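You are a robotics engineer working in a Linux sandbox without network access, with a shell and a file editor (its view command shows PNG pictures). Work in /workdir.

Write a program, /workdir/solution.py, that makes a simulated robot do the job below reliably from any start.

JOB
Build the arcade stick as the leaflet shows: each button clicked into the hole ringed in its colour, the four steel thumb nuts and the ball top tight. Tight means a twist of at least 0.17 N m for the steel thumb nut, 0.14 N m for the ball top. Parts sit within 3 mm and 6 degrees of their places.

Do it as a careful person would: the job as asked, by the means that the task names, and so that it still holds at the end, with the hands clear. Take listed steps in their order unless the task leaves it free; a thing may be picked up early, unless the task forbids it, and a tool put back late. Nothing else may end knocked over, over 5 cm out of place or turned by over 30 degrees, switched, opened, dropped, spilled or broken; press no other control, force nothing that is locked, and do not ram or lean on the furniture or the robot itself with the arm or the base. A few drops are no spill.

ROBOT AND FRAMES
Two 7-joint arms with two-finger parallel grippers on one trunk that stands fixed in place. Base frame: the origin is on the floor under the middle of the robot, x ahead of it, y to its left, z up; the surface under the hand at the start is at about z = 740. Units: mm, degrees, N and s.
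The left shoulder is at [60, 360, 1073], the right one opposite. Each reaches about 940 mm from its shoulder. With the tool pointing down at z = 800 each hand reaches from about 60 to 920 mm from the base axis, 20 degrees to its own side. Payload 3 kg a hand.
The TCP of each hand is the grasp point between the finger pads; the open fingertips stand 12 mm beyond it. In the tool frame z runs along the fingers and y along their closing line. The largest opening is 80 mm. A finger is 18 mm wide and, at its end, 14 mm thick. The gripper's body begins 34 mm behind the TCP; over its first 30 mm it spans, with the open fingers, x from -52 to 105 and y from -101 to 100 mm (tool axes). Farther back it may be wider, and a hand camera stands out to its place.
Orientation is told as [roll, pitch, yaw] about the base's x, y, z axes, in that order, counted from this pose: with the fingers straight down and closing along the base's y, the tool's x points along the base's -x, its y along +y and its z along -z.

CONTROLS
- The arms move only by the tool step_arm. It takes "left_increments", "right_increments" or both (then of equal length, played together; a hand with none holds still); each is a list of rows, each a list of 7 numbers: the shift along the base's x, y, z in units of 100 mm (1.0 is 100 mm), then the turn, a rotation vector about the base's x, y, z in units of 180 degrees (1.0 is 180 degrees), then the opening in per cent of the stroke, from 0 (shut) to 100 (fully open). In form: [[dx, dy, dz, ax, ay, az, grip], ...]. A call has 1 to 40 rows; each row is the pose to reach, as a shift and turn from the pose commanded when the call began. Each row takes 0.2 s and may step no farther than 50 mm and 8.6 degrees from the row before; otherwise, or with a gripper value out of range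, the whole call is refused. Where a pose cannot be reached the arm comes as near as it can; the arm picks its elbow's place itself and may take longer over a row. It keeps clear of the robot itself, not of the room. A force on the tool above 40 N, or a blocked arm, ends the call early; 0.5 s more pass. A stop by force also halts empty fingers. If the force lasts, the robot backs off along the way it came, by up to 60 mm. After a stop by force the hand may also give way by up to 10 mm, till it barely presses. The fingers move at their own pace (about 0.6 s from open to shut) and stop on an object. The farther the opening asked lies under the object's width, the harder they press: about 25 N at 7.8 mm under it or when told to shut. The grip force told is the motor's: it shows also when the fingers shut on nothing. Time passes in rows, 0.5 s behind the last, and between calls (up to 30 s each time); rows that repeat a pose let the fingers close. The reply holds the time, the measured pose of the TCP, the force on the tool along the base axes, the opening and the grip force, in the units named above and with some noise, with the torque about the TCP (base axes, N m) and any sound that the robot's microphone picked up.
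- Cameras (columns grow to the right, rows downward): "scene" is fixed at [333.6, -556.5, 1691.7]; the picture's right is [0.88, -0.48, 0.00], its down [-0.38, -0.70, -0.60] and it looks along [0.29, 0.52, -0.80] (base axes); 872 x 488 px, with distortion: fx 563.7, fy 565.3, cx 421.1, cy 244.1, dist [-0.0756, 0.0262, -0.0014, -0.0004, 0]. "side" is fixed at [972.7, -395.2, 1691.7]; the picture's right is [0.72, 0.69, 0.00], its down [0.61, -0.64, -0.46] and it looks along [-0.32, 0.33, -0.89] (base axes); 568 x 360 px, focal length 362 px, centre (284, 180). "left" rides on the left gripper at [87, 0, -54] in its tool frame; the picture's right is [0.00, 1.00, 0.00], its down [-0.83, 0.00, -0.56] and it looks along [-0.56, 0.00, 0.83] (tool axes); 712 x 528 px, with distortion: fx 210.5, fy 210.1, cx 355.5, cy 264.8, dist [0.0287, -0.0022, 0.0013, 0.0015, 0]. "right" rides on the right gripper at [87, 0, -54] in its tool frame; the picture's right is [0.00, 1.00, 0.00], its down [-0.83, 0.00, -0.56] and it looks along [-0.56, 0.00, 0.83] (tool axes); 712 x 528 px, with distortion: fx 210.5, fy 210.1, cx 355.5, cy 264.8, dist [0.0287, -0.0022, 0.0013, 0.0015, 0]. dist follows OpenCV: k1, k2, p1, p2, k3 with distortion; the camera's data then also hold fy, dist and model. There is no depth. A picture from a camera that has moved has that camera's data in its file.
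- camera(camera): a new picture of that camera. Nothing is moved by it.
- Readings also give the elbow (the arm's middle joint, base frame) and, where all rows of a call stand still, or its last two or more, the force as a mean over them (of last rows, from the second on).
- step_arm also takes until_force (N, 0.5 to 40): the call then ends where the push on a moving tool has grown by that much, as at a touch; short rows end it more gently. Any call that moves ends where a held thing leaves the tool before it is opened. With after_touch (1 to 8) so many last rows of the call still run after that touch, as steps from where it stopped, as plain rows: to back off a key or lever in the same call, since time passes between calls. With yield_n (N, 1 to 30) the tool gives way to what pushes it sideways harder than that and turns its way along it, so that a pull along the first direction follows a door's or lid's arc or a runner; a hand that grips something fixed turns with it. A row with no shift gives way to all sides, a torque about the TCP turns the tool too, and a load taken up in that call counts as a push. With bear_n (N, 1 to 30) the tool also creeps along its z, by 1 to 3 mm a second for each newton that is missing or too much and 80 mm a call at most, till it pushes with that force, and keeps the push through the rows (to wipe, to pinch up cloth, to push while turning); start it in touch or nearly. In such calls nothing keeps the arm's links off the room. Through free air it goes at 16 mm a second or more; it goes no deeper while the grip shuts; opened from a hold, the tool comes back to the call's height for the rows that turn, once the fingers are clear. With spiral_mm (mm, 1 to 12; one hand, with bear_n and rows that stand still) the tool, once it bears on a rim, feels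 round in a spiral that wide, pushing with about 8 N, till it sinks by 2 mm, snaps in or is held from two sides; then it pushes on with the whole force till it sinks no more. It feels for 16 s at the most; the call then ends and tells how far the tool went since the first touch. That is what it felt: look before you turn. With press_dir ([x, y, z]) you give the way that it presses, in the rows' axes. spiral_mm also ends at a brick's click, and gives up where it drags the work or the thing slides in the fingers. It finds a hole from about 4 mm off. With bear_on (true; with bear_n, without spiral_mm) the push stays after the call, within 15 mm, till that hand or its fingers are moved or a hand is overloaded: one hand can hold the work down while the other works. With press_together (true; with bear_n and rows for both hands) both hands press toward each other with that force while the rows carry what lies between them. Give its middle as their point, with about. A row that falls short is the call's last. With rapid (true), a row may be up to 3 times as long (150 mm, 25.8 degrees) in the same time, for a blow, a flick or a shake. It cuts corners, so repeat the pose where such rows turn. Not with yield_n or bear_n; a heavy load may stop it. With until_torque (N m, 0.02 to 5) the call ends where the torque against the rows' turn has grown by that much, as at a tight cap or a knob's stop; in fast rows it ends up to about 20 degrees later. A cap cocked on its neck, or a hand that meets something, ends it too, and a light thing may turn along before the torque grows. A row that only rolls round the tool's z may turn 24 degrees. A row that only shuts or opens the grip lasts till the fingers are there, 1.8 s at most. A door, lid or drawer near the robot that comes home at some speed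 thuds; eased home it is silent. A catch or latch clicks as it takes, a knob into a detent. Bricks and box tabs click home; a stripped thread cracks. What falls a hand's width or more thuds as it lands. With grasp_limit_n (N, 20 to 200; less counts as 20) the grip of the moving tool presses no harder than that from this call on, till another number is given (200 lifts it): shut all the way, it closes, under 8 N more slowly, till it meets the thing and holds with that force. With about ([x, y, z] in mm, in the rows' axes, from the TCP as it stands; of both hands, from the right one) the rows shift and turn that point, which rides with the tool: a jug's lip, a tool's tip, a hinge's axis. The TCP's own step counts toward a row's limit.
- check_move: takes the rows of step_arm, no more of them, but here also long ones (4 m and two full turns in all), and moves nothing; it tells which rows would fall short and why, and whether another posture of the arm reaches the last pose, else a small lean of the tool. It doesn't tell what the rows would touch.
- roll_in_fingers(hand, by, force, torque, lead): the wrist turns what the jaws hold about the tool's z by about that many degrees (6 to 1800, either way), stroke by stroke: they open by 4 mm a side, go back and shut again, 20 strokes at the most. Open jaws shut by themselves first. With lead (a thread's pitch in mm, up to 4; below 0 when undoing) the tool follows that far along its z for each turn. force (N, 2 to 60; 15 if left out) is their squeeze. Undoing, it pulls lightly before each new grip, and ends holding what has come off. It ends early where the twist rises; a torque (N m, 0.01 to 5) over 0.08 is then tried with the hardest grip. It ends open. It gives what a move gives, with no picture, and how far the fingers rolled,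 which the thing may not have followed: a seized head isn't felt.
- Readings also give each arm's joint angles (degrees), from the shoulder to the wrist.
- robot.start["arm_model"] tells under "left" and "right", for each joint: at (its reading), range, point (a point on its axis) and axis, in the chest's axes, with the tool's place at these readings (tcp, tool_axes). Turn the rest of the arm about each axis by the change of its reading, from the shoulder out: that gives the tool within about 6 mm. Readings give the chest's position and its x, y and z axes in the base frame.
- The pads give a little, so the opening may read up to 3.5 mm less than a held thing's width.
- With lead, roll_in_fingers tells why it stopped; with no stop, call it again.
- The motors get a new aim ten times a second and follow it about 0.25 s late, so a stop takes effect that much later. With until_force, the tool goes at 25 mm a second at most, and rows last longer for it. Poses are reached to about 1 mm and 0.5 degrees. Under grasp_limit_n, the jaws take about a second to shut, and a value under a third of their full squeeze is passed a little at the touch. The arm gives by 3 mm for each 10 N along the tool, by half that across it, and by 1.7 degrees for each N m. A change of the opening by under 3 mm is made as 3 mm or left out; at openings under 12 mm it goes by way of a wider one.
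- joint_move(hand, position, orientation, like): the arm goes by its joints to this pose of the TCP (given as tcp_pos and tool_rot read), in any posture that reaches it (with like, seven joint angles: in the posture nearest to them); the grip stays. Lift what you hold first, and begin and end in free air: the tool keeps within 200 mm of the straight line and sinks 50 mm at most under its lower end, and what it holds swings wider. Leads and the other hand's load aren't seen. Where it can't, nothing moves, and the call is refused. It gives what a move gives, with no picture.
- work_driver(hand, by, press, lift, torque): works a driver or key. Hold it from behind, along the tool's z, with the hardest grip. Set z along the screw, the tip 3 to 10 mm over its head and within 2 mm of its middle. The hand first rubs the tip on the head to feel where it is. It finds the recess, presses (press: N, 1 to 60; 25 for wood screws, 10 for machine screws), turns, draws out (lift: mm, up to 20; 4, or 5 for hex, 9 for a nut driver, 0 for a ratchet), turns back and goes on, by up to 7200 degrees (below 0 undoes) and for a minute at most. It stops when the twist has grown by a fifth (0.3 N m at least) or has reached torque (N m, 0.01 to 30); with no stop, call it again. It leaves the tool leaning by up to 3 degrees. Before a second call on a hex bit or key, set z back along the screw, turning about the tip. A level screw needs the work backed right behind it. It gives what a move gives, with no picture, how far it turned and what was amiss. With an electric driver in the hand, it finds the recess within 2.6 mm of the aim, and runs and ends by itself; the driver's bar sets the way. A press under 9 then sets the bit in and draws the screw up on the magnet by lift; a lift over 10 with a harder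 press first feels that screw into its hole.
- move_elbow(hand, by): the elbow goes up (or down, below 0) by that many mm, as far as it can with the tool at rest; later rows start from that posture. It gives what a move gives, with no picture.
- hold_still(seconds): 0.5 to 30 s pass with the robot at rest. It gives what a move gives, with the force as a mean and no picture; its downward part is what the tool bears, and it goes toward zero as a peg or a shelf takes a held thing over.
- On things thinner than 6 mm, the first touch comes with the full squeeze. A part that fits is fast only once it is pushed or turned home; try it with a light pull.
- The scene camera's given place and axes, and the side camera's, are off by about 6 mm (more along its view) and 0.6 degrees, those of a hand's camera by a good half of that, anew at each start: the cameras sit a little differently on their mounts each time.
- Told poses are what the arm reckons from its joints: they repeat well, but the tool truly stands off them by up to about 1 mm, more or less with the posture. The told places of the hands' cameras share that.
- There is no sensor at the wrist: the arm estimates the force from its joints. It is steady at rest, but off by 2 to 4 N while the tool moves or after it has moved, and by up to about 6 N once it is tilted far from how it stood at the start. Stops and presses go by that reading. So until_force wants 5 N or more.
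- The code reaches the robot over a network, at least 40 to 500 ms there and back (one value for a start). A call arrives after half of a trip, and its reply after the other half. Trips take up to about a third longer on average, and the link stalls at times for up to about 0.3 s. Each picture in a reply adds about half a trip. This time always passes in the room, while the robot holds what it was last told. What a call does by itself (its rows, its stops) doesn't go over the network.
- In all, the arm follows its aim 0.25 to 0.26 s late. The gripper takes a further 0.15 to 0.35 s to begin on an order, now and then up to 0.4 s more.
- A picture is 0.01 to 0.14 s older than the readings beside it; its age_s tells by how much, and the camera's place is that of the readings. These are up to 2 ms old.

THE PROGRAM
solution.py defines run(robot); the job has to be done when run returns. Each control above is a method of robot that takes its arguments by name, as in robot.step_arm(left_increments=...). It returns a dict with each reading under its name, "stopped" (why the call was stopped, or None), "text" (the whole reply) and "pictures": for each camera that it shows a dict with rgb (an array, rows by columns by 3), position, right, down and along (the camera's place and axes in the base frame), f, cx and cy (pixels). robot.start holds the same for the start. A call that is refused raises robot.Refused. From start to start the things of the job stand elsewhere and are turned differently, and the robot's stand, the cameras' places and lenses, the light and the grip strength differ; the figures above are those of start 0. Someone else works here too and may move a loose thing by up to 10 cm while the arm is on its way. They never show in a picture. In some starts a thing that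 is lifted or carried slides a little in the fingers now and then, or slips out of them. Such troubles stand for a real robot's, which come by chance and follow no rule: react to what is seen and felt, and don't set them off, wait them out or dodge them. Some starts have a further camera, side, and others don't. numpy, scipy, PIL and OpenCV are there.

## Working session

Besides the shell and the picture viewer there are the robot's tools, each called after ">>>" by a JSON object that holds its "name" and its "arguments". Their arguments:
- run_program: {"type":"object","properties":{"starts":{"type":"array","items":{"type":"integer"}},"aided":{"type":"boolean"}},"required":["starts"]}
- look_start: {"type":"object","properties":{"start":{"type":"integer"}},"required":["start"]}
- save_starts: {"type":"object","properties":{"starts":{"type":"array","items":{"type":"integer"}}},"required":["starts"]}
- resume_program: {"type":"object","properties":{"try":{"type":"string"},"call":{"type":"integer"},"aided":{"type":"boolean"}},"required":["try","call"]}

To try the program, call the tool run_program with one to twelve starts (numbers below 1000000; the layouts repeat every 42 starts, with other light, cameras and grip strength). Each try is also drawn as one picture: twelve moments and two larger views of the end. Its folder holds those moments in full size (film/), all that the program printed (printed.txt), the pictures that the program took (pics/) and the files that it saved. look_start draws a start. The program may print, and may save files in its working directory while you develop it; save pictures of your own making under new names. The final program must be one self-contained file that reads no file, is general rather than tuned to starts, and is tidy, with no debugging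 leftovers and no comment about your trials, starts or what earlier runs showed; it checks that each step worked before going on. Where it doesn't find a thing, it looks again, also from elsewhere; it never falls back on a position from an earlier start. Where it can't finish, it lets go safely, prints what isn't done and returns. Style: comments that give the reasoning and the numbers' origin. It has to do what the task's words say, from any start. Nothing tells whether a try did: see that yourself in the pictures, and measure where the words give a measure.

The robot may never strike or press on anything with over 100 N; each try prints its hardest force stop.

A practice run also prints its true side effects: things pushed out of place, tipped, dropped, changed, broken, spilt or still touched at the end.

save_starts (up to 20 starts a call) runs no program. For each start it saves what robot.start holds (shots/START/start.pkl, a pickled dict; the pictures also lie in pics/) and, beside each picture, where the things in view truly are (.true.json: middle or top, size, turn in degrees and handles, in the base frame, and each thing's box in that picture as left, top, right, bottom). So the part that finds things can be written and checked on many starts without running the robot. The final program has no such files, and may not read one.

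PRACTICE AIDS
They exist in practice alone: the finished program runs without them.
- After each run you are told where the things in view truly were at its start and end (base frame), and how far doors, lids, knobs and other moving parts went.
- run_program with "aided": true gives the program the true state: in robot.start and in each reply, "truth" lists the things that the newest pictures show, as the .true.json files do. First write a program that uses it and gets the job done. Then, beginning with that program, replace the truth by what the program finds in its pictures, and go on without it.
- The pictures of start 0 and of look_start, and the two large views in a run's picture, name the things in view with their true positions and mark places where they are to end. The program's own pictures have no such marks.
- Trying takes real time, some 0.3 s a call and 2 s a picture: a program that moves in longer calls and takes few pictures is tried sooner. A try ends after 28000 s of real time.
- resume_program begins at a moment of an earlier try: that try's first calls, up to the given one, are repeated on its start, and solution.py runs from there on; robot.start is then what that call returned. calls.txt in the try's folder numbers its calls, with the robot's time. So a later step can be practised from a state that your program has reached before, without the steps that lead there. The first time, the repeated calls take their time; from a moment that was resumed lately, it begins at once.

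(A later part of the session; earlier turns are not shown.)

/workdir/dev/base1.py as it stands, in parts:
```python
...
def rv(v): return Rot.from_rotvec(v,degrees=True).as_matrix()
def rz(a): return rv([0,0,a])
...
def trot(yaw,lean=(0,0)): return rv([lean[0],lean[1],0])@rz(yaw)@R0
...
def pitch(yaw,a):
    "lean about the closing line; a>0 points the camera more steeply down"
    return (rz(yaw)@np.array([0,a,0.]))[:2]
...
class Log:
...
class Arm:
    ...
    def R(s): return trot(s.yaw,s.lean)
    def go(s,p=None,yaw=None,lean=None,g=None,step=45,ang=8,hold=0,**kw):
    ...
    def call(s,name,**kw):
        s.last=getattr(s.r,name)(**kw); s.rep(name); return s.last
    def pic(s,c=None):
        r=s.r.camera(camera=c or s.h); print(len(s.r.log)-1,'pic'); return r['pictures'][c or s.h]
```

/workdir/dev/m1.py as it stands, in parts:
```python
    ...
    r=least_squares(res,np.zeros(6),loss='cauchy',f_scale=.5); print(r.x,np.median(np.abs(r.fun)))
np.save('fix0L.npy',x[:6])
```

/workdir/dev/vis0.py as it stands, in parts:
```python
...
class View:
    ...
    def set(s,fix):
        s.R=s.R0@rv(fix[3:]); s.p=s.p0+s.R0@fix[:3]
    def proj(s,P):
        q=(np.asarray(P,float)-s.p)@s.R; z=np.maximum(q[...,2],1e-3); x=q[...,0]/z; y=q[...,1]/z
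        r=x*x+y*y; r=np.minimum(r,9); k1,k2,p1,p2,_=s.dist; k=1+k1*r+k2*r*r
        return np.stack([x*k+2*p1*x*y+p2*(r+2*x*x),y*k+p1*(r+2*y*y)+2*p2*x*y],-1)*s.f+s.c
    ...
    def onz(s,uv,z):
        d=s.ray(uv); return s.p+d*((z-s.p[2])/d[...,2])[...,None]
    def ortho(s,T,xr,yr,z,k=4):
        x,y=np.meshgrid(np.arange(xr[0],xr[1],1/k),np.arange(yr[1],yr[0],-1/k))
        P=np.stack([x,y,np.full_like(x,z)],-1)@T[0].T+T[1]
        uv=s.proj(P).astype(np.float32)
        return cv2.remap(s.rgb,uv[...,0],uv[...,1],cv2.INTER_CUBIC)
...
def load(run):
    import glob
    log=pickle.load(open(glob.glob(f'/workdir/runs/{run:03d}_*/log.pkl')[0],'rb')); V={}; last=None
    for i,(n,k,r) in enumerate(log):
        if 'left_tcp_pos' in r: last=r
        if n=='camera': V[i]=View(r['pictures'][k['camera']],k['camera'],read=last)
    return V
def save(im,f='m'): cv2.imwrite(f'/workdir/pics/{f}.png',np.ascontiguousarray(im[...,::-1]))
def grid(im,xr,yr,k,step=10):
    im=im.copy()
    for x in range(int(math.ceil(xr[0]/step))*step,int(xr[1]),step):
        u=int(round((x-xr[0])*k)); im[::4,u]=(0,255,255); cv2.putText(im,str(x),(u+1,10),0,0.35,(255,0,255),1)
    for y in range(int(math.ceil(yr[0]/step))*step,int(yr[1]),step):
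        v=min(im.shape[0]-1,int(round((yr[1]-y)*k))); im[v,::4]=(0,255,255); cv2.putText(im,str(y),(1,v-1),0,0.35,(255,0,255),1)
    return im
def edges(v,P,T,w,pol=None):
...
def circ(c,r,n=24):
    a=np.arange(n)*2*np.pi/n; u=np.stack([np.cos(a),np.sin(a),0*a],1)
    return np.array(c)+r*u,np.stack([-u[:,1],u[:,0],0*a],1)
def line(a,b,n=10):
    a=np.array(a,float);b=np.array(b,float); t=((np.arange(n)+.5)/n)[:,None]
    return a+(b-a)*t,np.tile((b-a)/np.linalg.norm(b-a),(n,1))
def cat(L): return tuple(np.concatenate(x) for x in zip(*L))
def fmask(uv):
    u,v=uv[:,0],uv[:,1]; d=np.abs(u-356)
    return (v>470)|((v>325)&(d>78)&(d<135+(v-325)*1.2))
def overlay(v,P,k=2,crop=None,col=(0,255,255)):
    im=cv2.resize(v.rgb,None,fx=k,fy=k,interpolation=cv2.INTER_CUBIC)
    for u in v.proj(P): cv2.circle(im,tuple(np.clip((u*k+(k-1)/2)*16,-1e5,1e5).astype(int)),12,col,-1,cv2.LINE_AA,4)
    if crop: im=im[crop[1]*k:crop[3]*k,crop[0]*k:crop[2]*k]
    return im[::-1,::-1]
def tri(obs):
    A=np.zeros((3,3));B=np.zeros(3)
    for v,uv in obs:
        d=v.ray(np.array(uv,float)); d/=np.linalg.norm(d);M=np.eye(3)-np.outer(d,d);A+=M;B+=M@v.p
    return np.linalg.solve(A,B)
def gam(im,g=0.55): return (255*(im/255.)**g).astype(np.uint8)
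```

View /workdir/pics/m.png

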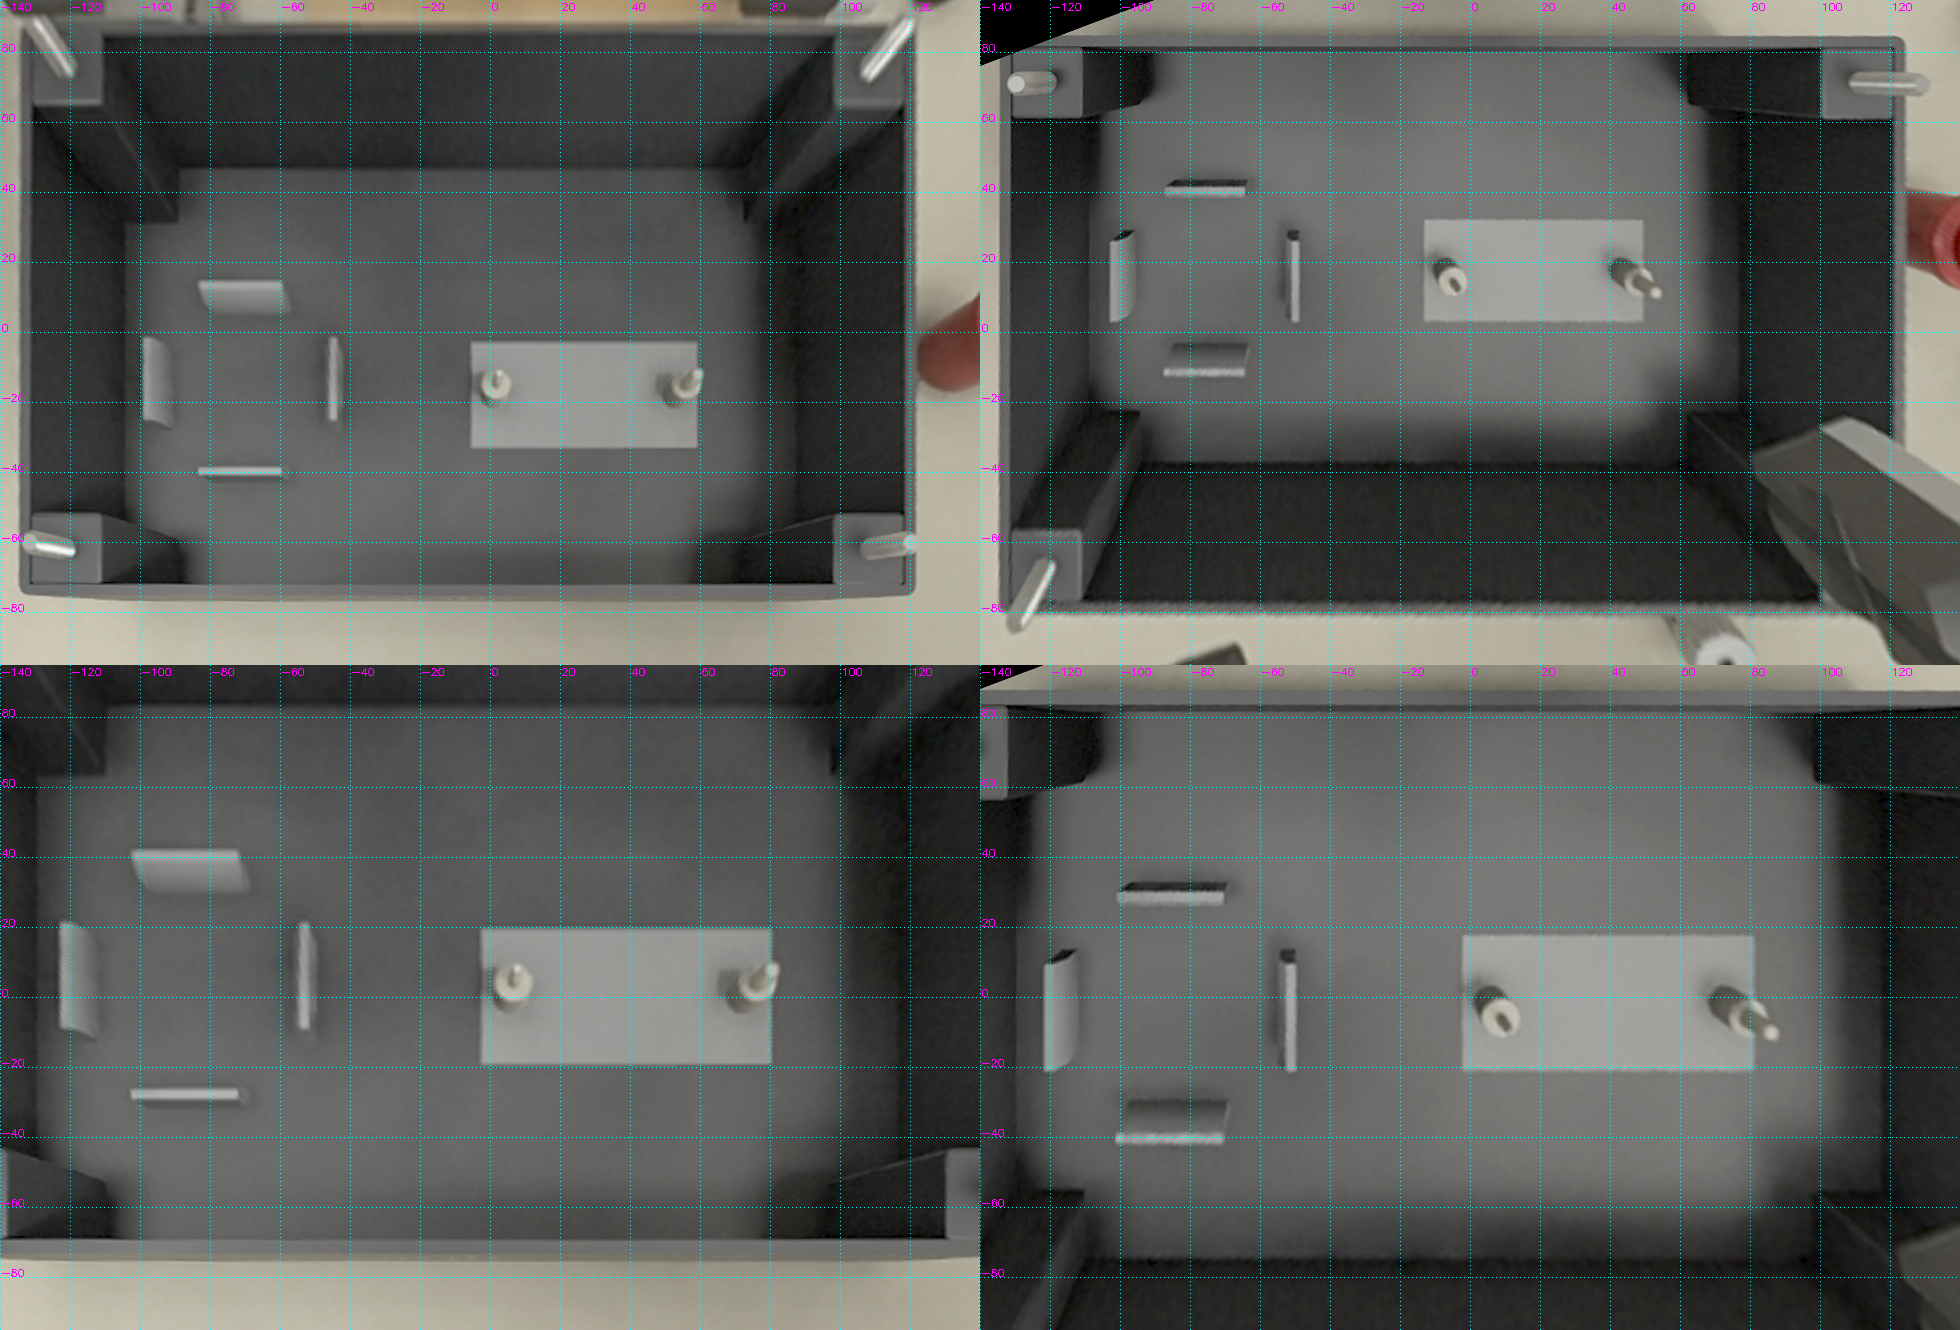

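```bash
cd /workdir/dev && cat > m2.py <<'E'
from vis0 import *
V=load(7); f=np.load('fix0L.npy')
vs=[V[i] for i in (3,5,7,9,12,14,16,18,20)]
for v in vs: v.set(f)
g=dict(X=643.3,Y=50,yaw=-90.1,a=126,b=80,h=784,pa=102.5,pb=57.5,ph=784,x0=5,x1=87,y0=-23.5,y1=15.5,fz=742.5,
 rx0=-107.5,rx1=-44.5,ry0=-35.5,ry1=27.5,rt=1.5,rz=753,sx0=14,sx1=78,sy=-4,sr=5,sz=752,t1r=1.4,t1z=763,t0r=0.9,t0z=758,stz=800,str=2.2)
names=list(g)
def model(g):
    L=[]
    def rect(x0,x1,y0,y1,z,m,n):
        L.extend([line((x0+m,y0,z),(x1-m,y0,z),n),line((x1,y0+m,z),(x1,y1-m,z),n),line((x1-m,y1,z),(x0+m,y1,z),n),line((x0,y1-m,z),(x0,y0+m,z),n)])
    rect(-g['a'],g['a'],-g['b'],g['b'],g['h'],25,20)
    rect(g['x0'],g['x1'],g['y0'],g['y1'],g['fz'],2,16)
    for sx in (-1,1):
        for sy in (-1,1):
            L.append(line((sx*g['pa'],sy*60,g['ph']),(sx*g['pa'],sy*74,g['ph']),5)); L.append(line((sx*105,sy*g['pb'],g['ph']),(sx*120,sy*g['pb'],g['ph']),5))
            L.append(circ((sx*112,sy*67,g['stz']),g['str'],10))
    for s in (-1,1):
        for k in ('rx0','rx1'): L.append(line((g[k]+s*g['rt'],-16,g['rz']),(g[k]+s*g['rt'],8,g['rz']),6))
        for k in ('ry0','ry1'): L.append(line((-88,g[k]+s*g['rt'],g['rz']),(-64,g[k]+s*g['rt'],g['rz']),6))
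    for k in ('sx0','sx1'): L.append(circ((g[k],g['sy'],g['sz']),g['sr'],20))
    L.append(circ((g['sx1'],g['sy'],g['t1z']),g['t1r'],10)); L.append(circ((g['sx0'],g['sy'],g['t0z']),g['t0r'],10))
    P,T=cat(L); R=rz(g['yaw']); return P@R.T+[g['X'],g['Y'],0],T@R.T
x=np.array([g[k] for k in names],float); x0=x.copy()
for it,w in enumerate((3,3,2.5,2,2,1.5,1.5,1.2,1.2)):
    P,T=model(dict(zip(names,x))); M=[]
    for v in vs:
        m,n,s=edges(v,P,T,w); M.append((m,n,(s>5)&~fmask(m)))
    nf=3 if it<2 else len(x)
    def res(y):
        P,_=model(dict(zip(names,np.r_[y,x[nf:]])))
        return np.concatenate([((v.proj(P)-m)*n).sum(1)[ok] for v,(m,n,ok) in zip(vs,M)])
    r=least_squares(res,x[:nf],loss='cauchy',f_scale=max(0.4,w/4),max_nfev=20); x[:nf]=r.x
print({k:round(float(a),2) for k,a in zip(names,x)},np.median(np.abs(r.fun)))
P,T=model(dict(zip(names,x)))
for v in vs: v.rgb=gam(v.rgb)
save(np.vstack([overlay(vs[6],P,3,(40,20,700,300)),overlay(vs[8],P,3,(40,20,700,300))]))
E
python3 m2.py
```

```text
{'X': 644.6, 'Y': 49.85, 'yaw': -90.08, 'a': 125.0, 'b': 80.03, 'h': 785.58, 'pa': 102.27, 'pb': 57.17, 'ph': 785.21, 'x0': 3.97, 'x1': 86.02, 'y0': -24.23, 'y1': 13.97, 'fz': 745.75, 'rx0': -107.88, 'rx1': -44.11, 'ry0': -35.89, 'ry1': 27.8, 'rt': 1.23, 'rz': 755.58, 'sx0': 11.99, 'sx1': 77.96, 'sy': -5.09, 'sr': 4.92, 'sz': 753.69, 't1r': 0.01, 't1z': 762.39, 't0r': 1.01, 't0z': 759.07, 'stz': 799.21, 'str': 2.03} 0.19522621376488866
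```

View /workdir/pics/m.png

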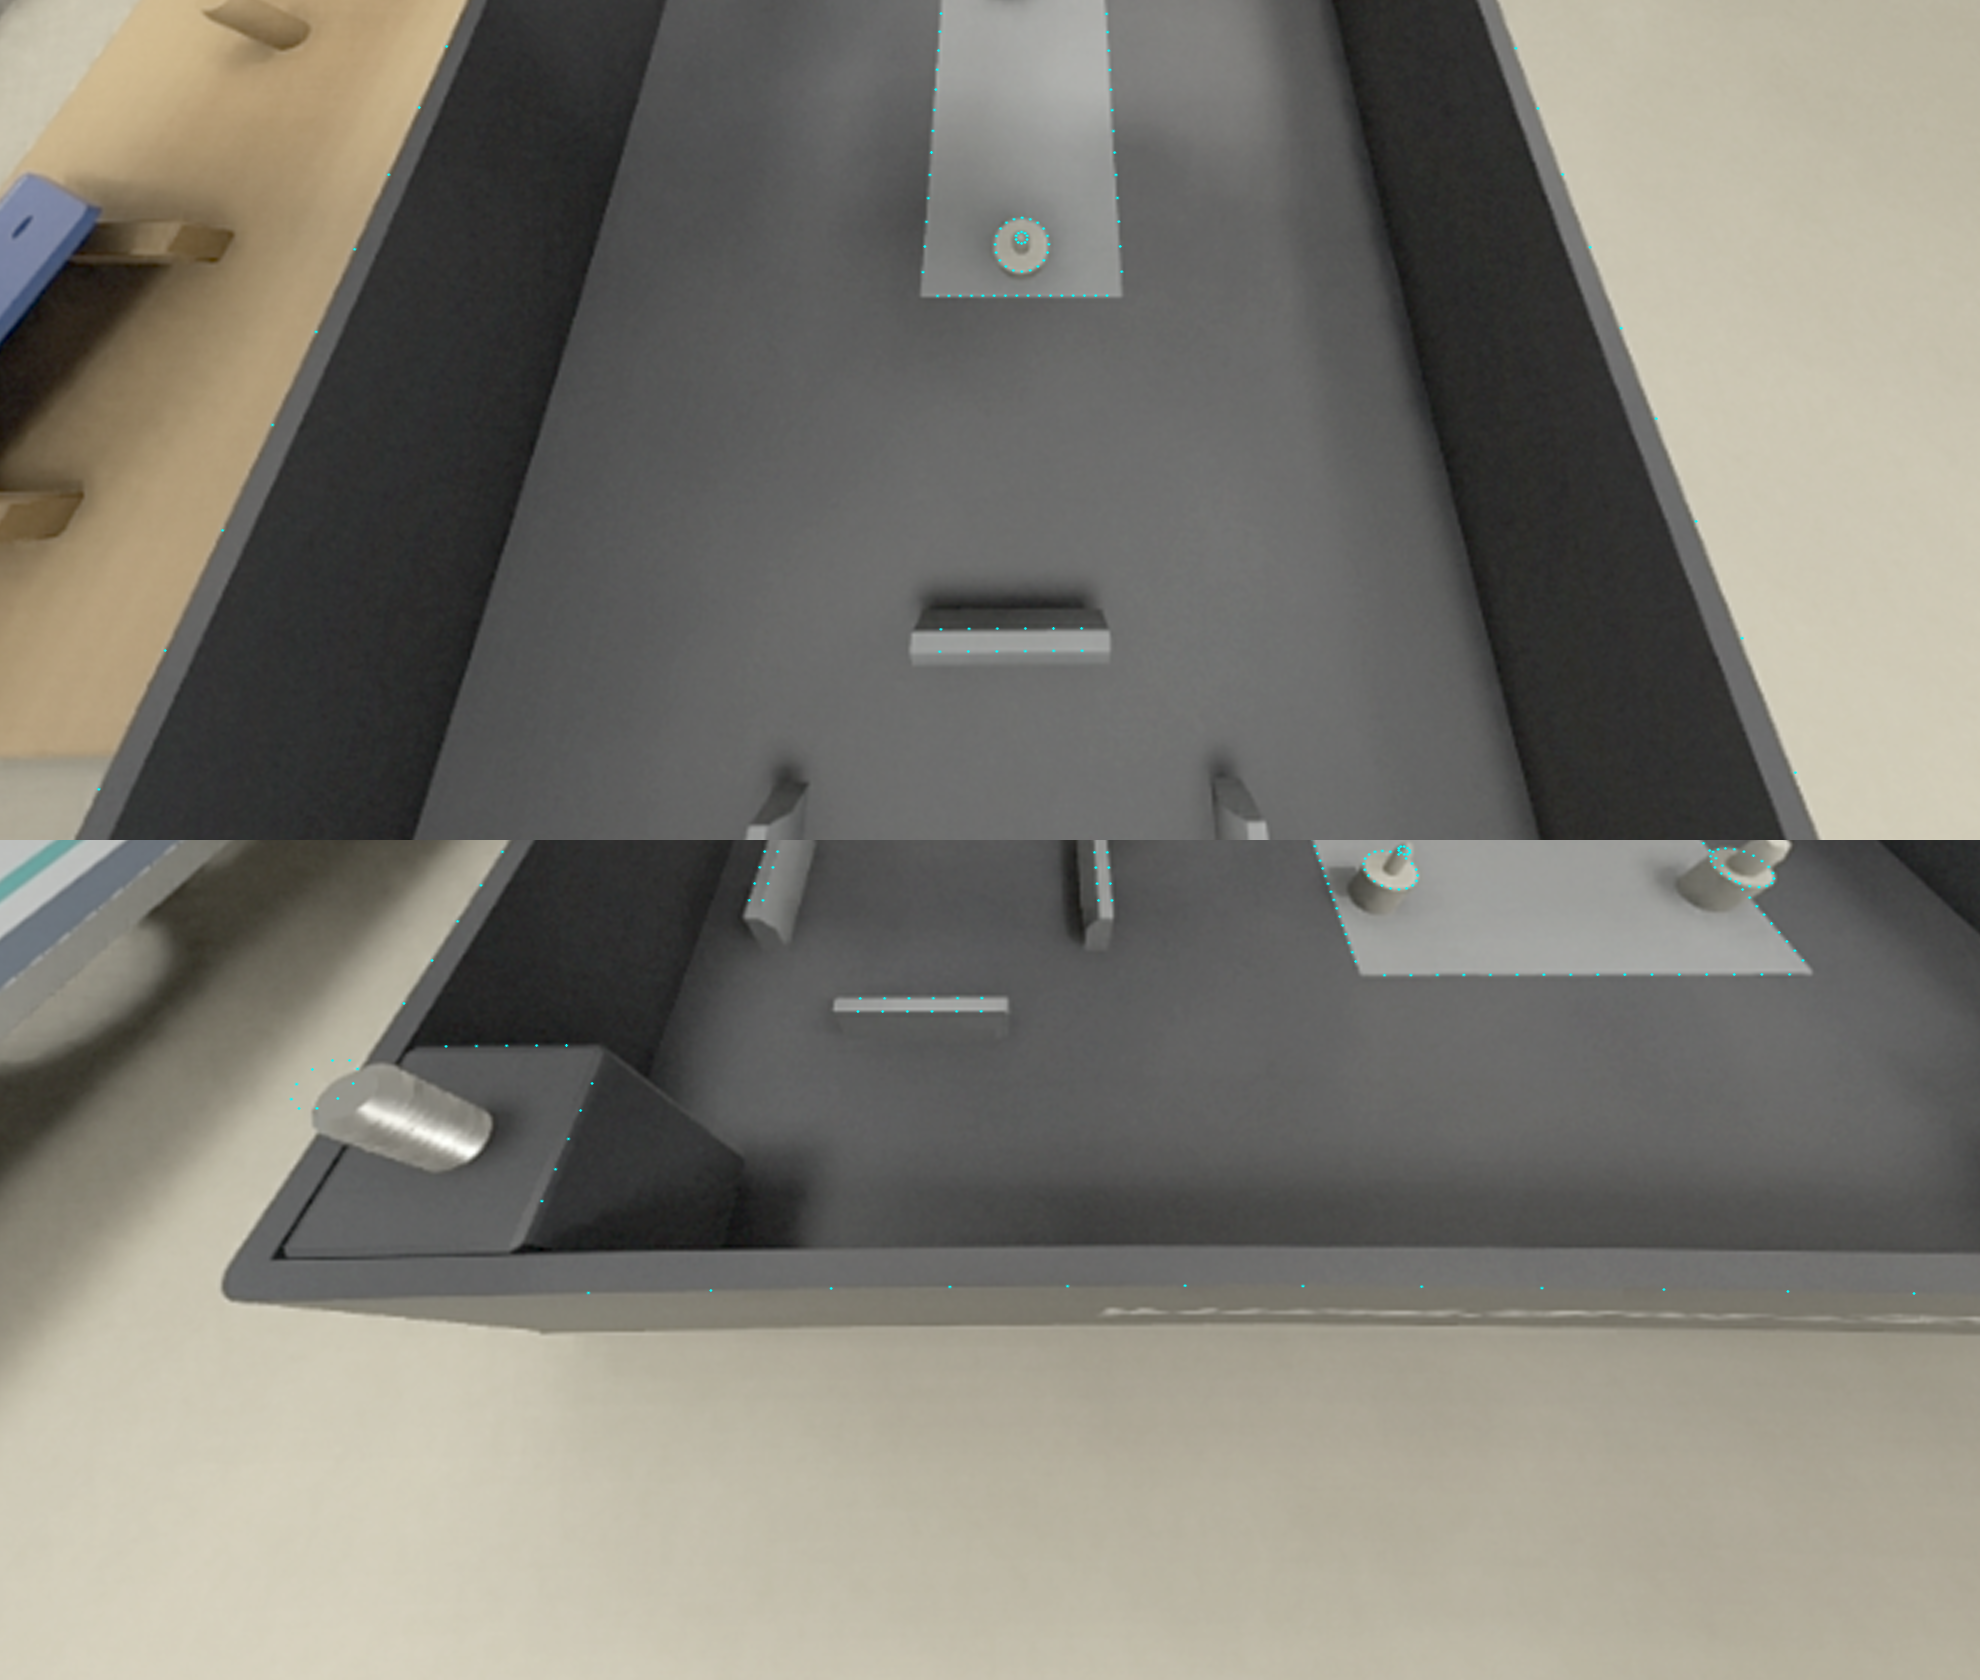

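```bash
cd /workdir/dev && cat >> vis0.py <<'E'
def rect(x0,x1,y0,y1,z,m,n):
    return [line((x0+m,y0,z),(x1-m,y0,z),n),line((x1,y0+m,z),(x1,y1-m,z),n),line((x1-m,y1,z),(x0+m,y1,z),n),line((x0,y1-m,z),(x0,y0+m,z),n)]
def casemodel():
    L=rect(-125,125,-80,80,46,25,20)+rect(4,86,-24,14,6.2,2,16)+[circ((x,-5,14),5,16) for x in (12,78)]
    for s in (-1.23,1.23):
        for k in (-31.9,31.9): L+=[line((-76+k+s,-16,16),(-76+k+s,8,16),6),line((-88,-4+k+s,16),(-64,-4+k+s,16),6)]
    return cat(L)
def pfit(vs,model,g,free=None,ws=(3,2.5,2,1.5,1.5,1.2),thr=5,mask=True):
    names=[k for k in g if free is None or k in free]; x=np.array([g[k] for k in names],float)
    for w in ws:
        M=[]
        for v in vs:
            P,T=model({**g,**dict(zip(names,x))},v); m,n,s=edges(v,P,T,w); M.append((m,n,(s>thr)&(~fmask(m) if mask else True)))
        def res(y):
            gg={**g,**dict(zip(names,y))}
            return np.concatenate([((v.proj(model(gg,v)[0])-m)*n).sum(1)[ok] for v,(m,n,ok) in zip(vs,M)])
        r=least_squares(res,x,loss='cauchy',f_scale=max(0.4,w/4),max_nfev=15); x=r.x
    g={**g,**dict(zip(names,x))}
    print({k:round(float(g[k]),2) for k in names},round(np.median(np.abs(r.fun)),3),len(r.fun))
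    return g
E
cat > m3.py <<'E'
from vis0 import *
V=load(7); print([(i,v.p.round()) for i,v in V.items() if v.name=='right'])
vs=[v for i,v in V.items() if v.name=='right'][:5]
P0,T0=casemodel()
def model(g,v):
    v.set(np.array([g[k] for k in 'abcdef'])); R=rz(g['yaw']); return P0@R.T+[g['X'],g['Y'],g['Z']],T0@R.T
g=dict(X=644.6,Y=49.85,Z=739.6,yaw=-90.08,a=0,b=0,c=0,d=0,e=0,f=0)
g=pfit(vs,model,g,'abcdef',ws=(10,8,6,4)); g=pfit(vs,model,g)
np.save('fix0R.npy',[g[k] for k in 'abcdef'])
for v in V.values():
    if v.name!='scene': v.set(np.load('fix0L.npy' if v.name=='left' else 'fix0R.npy'))
# side-on orthophotos through the axis of round parts
def side(v,c,xr,zr,k=10):
    d=np.array(c,float)-v.p; d[2]=0; d/=np.linalg.norm(d); u=np.cross(d,[0,0,1])
    return grid(gam(v.ortho((np.array([u,[0,0,1],-d]).T,np.array(c,float)),xr,zr,0,k),0.7),xr,zr,k,5)
ims=[side(V[80],(521,-289,740),(-24,24),(-12,45)),side(V[74],(431,-184,740),(-24,24),(-12,45)),side(V[58],(745,-236,740),(-24,24),(-12,45)),side(V[18],(798,-54,740),(-24,24),(-12,45))]
l=[side(V[i],(780,168,740),(-48,48),(-12,90),10) for i in (20,25)]
save(np.vstack([np.hstack(ims),np.hstack(l)]))
E
python3 m3.py
```

```text
[(43, array([553.,  -1., 923.])), (45, array([640., -87., 923.])), (47, array([724., -16., 924.])), (50, array([610.,  80., 924.])), (52, array([584., -40., 914.])), (54, array([704., -86., 876.])), (56, array([ 779., -141.,  883.])), (58, array([ 657., -236.,  868.])), (60, array([ 729., -322.,  868.])), (62, array([ 712., -330.,  868.])), (64, array([ 784., -416.,  868.])), (66, array([ 510., -184.,  873.])), (68, array([ 581., -269.,  874.])), (70, array([ 510., -184.,  953.])), (72, array([ 344., -184.,  954.])), (74, array([ 344., -184.,  814.])), (76, array([ 344., -184.,  954.])), (78, array([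 434., -289.,  864.])), (80, array([ 434., -290.,  814.])), (82, array([ 434., -290.,  953.]))]
{'a': 2.66, 'b': -1.29, 'c': -5.05, 'd': -0.22, 'e': -0.11, 'f': 0.59} 0.42 991
{'X': 644.45, 'Y': 50.02, 'Z': 739.25, 'yaw': -90.3, 'a': 3.24, 'b': -0.74, 'c': -4.81, 'd': 0.04, 'e': -0.26, 'f': 0.59} 0.214 964
```

View /workdir/pics/m.png

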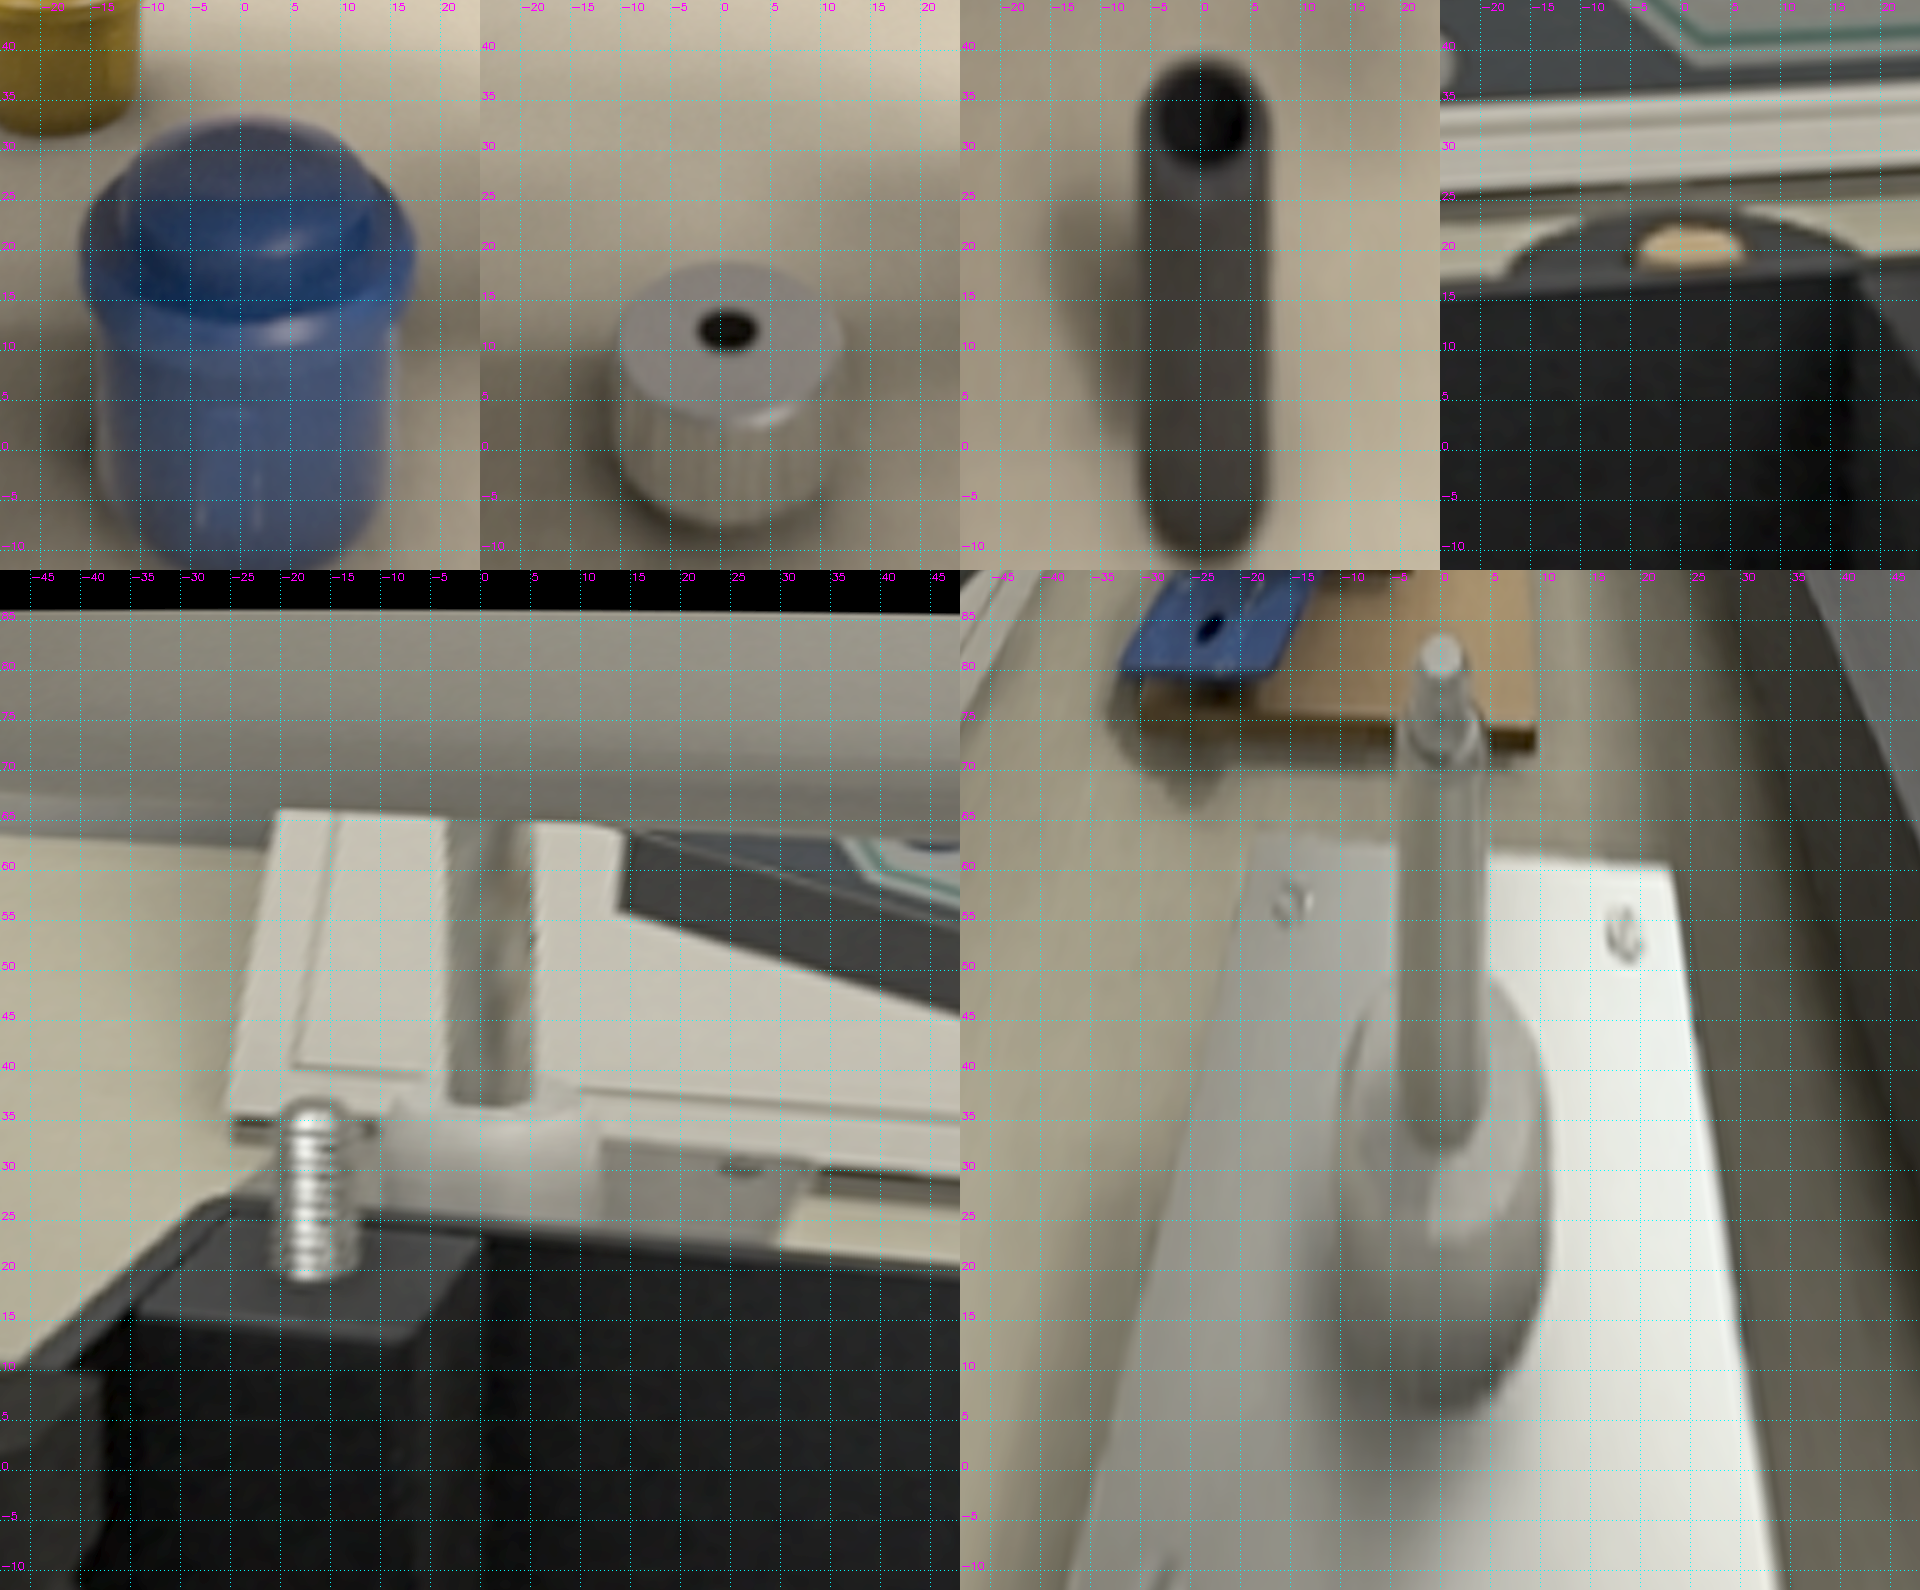

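```bash
cd /workdir/dev && cat > m4.py <<'E'
from vis0 import *
V=load(7)
for v in V.values():
    if v.name!='scene': v.set(np.load('fix0L.npy' if v.name=='left' else 'fix0R.npy'))
def px(x,y,ox,oy=552): return (455.3-(x-ox)/2.4,399.3-(y-oy)/2.4)
A=[(652,851),(733,855),(598,1073),(515,1040)];B=[(1516,957),(1562,865),(1765,965),(1725,1053)]
C=np.array([tri([(V[34],px(*a,480)),(V[39],px(*b,1440))]) for a,b in zip(A,B)]); print(C)
ex=C[2]+C[3]-C[0]-C[1]; ex/=np.linalg.norm(ex); ey=C[0]+C[3]-C[1]-C[2]; ez=np.cross(ex,ey); ez/=np.linalg.norm(ez)
if ez[2]<0: ez=-ez
R=np.array([ex,np.cross(ez,ex),ez]).T; c=C.mean(0); print(R,c)
def model(g,v):
    P,T=cat(rect(-g['a'],g['a'],-g['b'],g['b'],0,3,16)+[circ((g['x0'],0,0),g['r0'],12),circ((g['x1'],0,0),g['r1'],12)])
    Q=R@rv([g['u'],g['v'],g['w']]); return P@Q.T+c+[g['X'],g['Y'],g['Z']],T@Q.T
vs=[V[i] for i in (25,30,32,34,36,39)]
g=dict(X=0,Y=0,Z=0,u=0,v=0,w=0,a=40,b=18,x0=-33,x1=33,r0=2,r1=3)
g=pfit(vs,model,g,'XYZuvw'); g=pfit(vs,model,g)
Q=R@rv([g['u'],g['v'],g['w']]); cc=c+[g['X'],g['Y'],g['Z']]; print(Q,cc)
xr,yr=(-45,45),(-25,25)
ims=[grid(gam(V[i].ortho((Q,cc),xr,yr,z,7),.7),xr,yr,7,10) for z in (0,9) for i in (39,34,36)]
def lm(g,v):
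    P,T=cat(rect(-g['a'],g['a'],-g['a'],g['a'],0,3,16)); Q=rz(g['yaw']); return P@Q.T+[g['X'],g['Y'],g['Z']],T@Q.T
vs=[V[i] for i in (23,25,27,30,36)]
g=pfit(vs,lm,dict(X=780,Y=168,Z=763,yaw=-93,a=28),ws=(5,4,3,2,1.5))
T=(rz(g['yaw']),np.array([g['X'],g['Y'],g['Z']]))
l=[grid(gam(V[i].ortho(T,(-45,45),(-35,35),0,7),.7),(-45,45),(-35,35),7,10) for i in (25,30)]
l.append(grid(gam(V[36].ortho((T[0]@np.array([[0,1,0],[0,0,1],[1,0,0]]).T,T[1]),(-45,45),(-35,35),28,7),.7),(-45,45),(-35,35),7,10))
save(np.vstack([np.hstack(ims[:3]),np.hstack(ims[3:]),np.hstack(l)]))
def wm(g,v):
    return cat([circ((g['X'],g['Y'],g['Z']),g['r'],30)])
pfit([V[i] for i in (34,54,56,47)],wm,dict(X=798,Y=-54,Z=758,r=19))
def nm(g,v):
    return cat([circ((g['X'],g['Y'],g['Z']),g['r'],30),circ((g['X'],g['Y'],g['Z']),g['r2'],20)])
pfit([V[i] for i in (66,68,70,52)],nm,dict(X=597,Y=-183,Z=752.5,r=11,r2=3),ws=(2,1.5,1))
E
python3 m4.py
```

```text
[[822.71  22.75 751.23]
 [790.21  34.88 765.45]
 [811.77 109.35 757.27]
 [842.1  100.58 746.47]]
[[ 0.26 -0.89  0.36]
 [ 0.96  0.27 -0.02]
 [-0.08  0.36  0.93]] [816.7   66.89 755.1 ]
{'X': -0.03, 'Y': -0.87, 'Z': -0.54, 'u': -4.01, 'v': 0.6, 'w': -1.03} 0.296 486
{'X': 0.14, 'Y': -0.91, 'Z': -0.6, 'u': -2.71, 'v': 0.51, 'w': -1.09, 'a': 40.1, 'b': 18.49, 'x0': -33.24, 'x1': 32.98, 'r0': 1.8, 'r1': 2.8} 0.28 498
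[[ 0.27 -0.91  0.32]
 [ 0.96  0.29  0.  ]
 [-0.1   0.31  0.95]] [816.84  65.98 754.51]
{'X': 780.01, 'Y': 167.19, 'Z': 765.15, 'yaw': -92.97, 'a': 27.93} 0.247 292
{'X': 797.39, 'Y': -54.65, 'Z': 757.06, 'r': 19.17} 0.317 90
{'X': 596.17, 'Y': -183.08, 'Z': 752.88, 'r': 10.97, 'r2': 2.78} 0.222 180
```

View /workdir/pics/m.png

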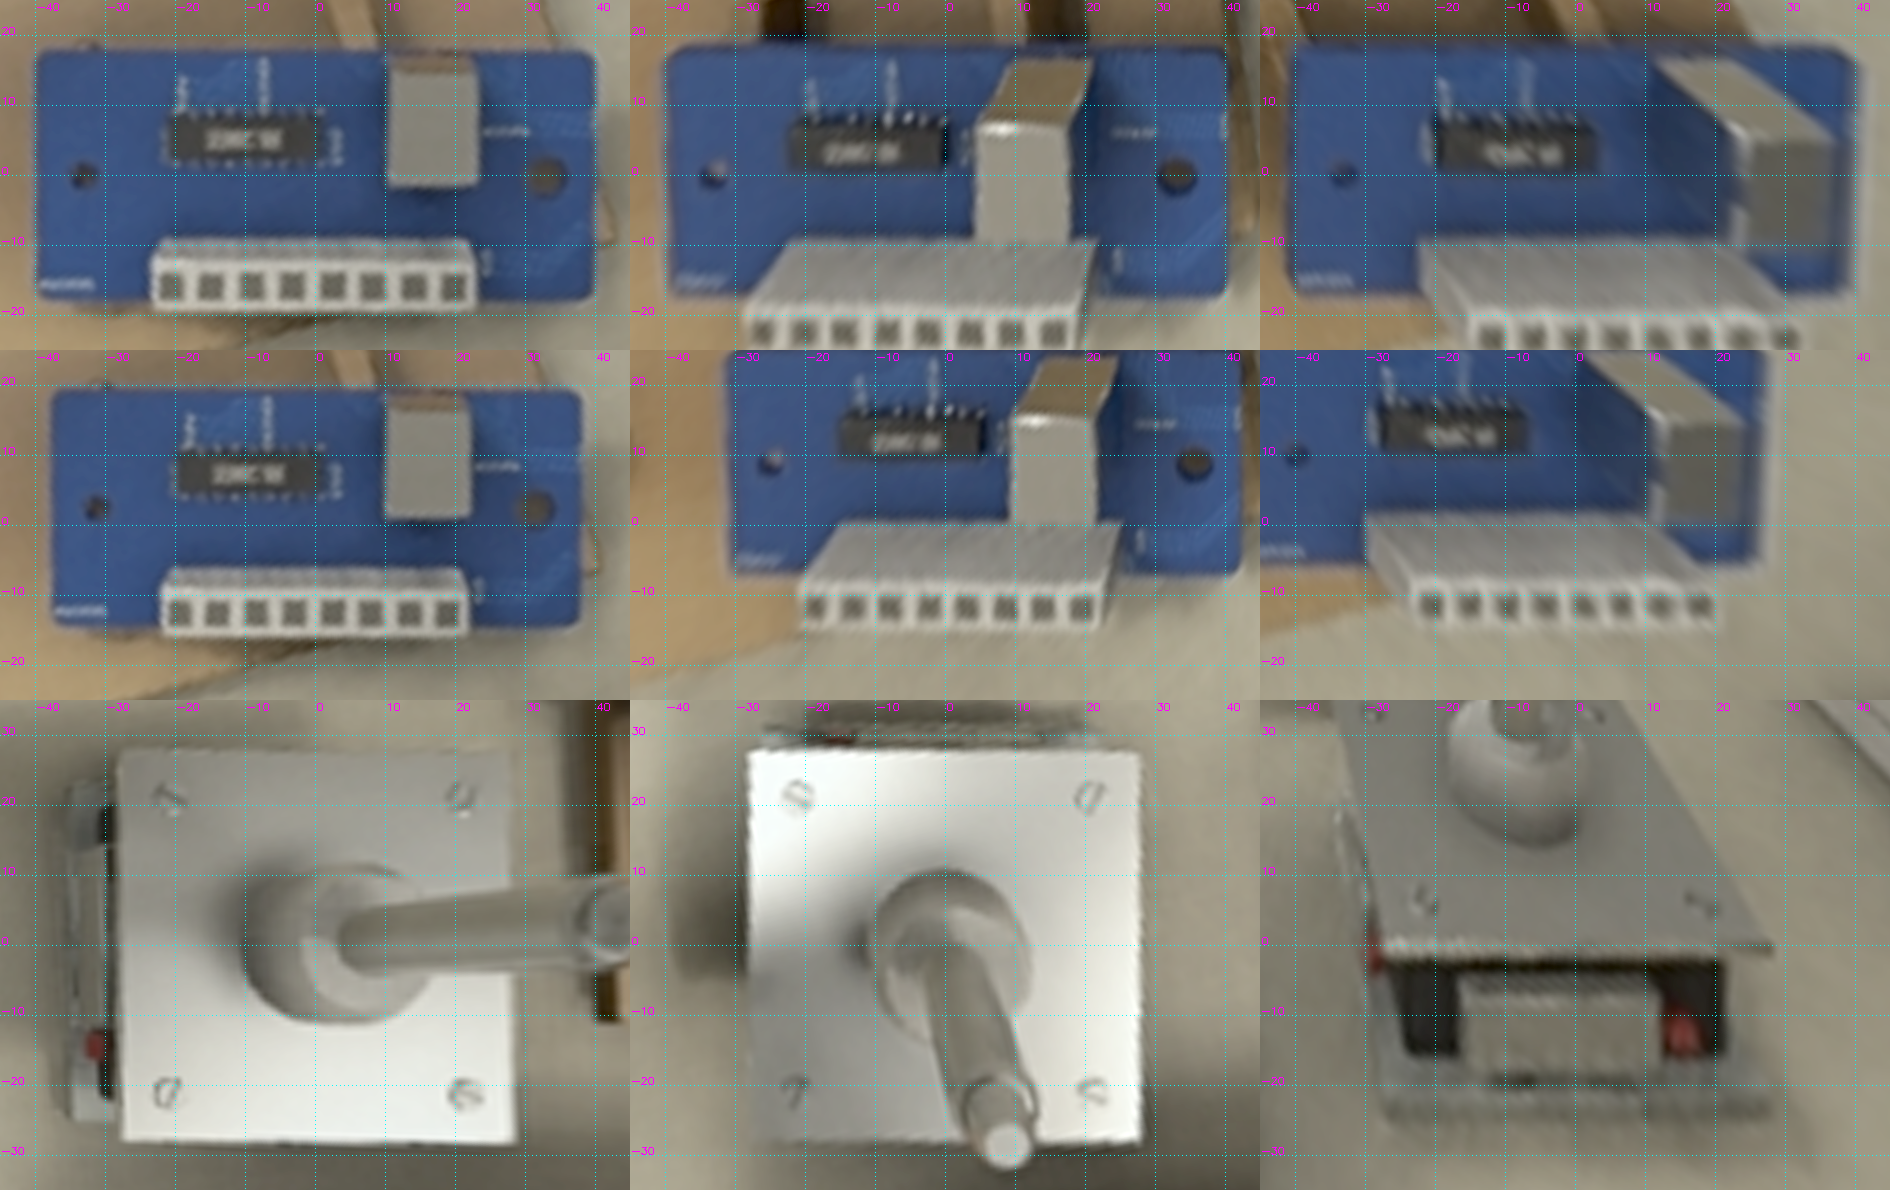

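```bash
cd /workdir/dev && cat > e1.py <<'E'
def run(robot):
    robot=Log(robot)
    L=Arm(robot,'left'); R=Arm(robot,'right')
    S=np.array([520,-60,950.])
    ln=pitch(-90,-65); RL=trot(-90,ln)
    R.go(S,90); 
    L.go([520,200,1000],-90,ln); L.go(S+[0,135,0]-RL@[87,0,-54]); L.pic()
    R.go(g=0,hold=4); L.pic(); R.pic()
    R.go(g=40,hold=3); L.pic(); R.pic()
    R.go(S+[0,-60,0],g=80); R.go(yaw=10); L.pic(); R.go(yaw=90)
    for name,p,z in (('btn',(521,-289),764),('nut',(431,-184),753),('sleeve',(745,-236),768),('ball',(828.5,-309),759),('black',(752,-389),764)):
        if name=='ball': ln=pitch(0,-10)
        else: ln=(0,0)
        R.go([*p,850],0,ln,g=60); R.pic(); R.go([*p,z],step=25,until_force=10); R.go(g=0,hold=4); R.pic()
        R.go([*p,850]); R.go(S,90,(0,0)); R.call('hold_still',seconds=1); L.pic(); R.pic()
        R.go([*p,850],0,ln); R.go([*p,z+0.5],step=25); R.go(g=60,hold=2); R.go([*p,850])
    robot.save()
E
python3 - <<'E'
from vis0 import *
V=load(7)
for v in V.values():
    if v.name!='scene': v.set(np.load('fix0L.npy' if v.name=='left' else 'fix0R.npy'))
def px(x,y,ox,oy=0): return (455.3-(x-ox)/2.4,419.3-(y-oy)/2.4)
print('ball',tri([(V[62],px(1145,267,960)),(V[64],px(1768,280,1440))]))
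print('black',V[64].onz(np.array(px(1562,560,1440)),768))
print('black2',V[58].onz(np.array(px(600,162,480)),768))
E
cat base1.py e1.py > ../solution.py
```

```text
ball [ 829.28 -310.64  754.59]
black [ 761.85 -389.08  768.  ]
black2 [ 811.01 -194.14  768.  ]
```

```bash
cd /workdir/dev && sed -i "s/(828.5,-309)/(829.5,-310.5)/; s/(752,-389)/(760,-392)/" e1.py && cat base1.py e1.py > ../solution.py
```

```text
(no output)
```

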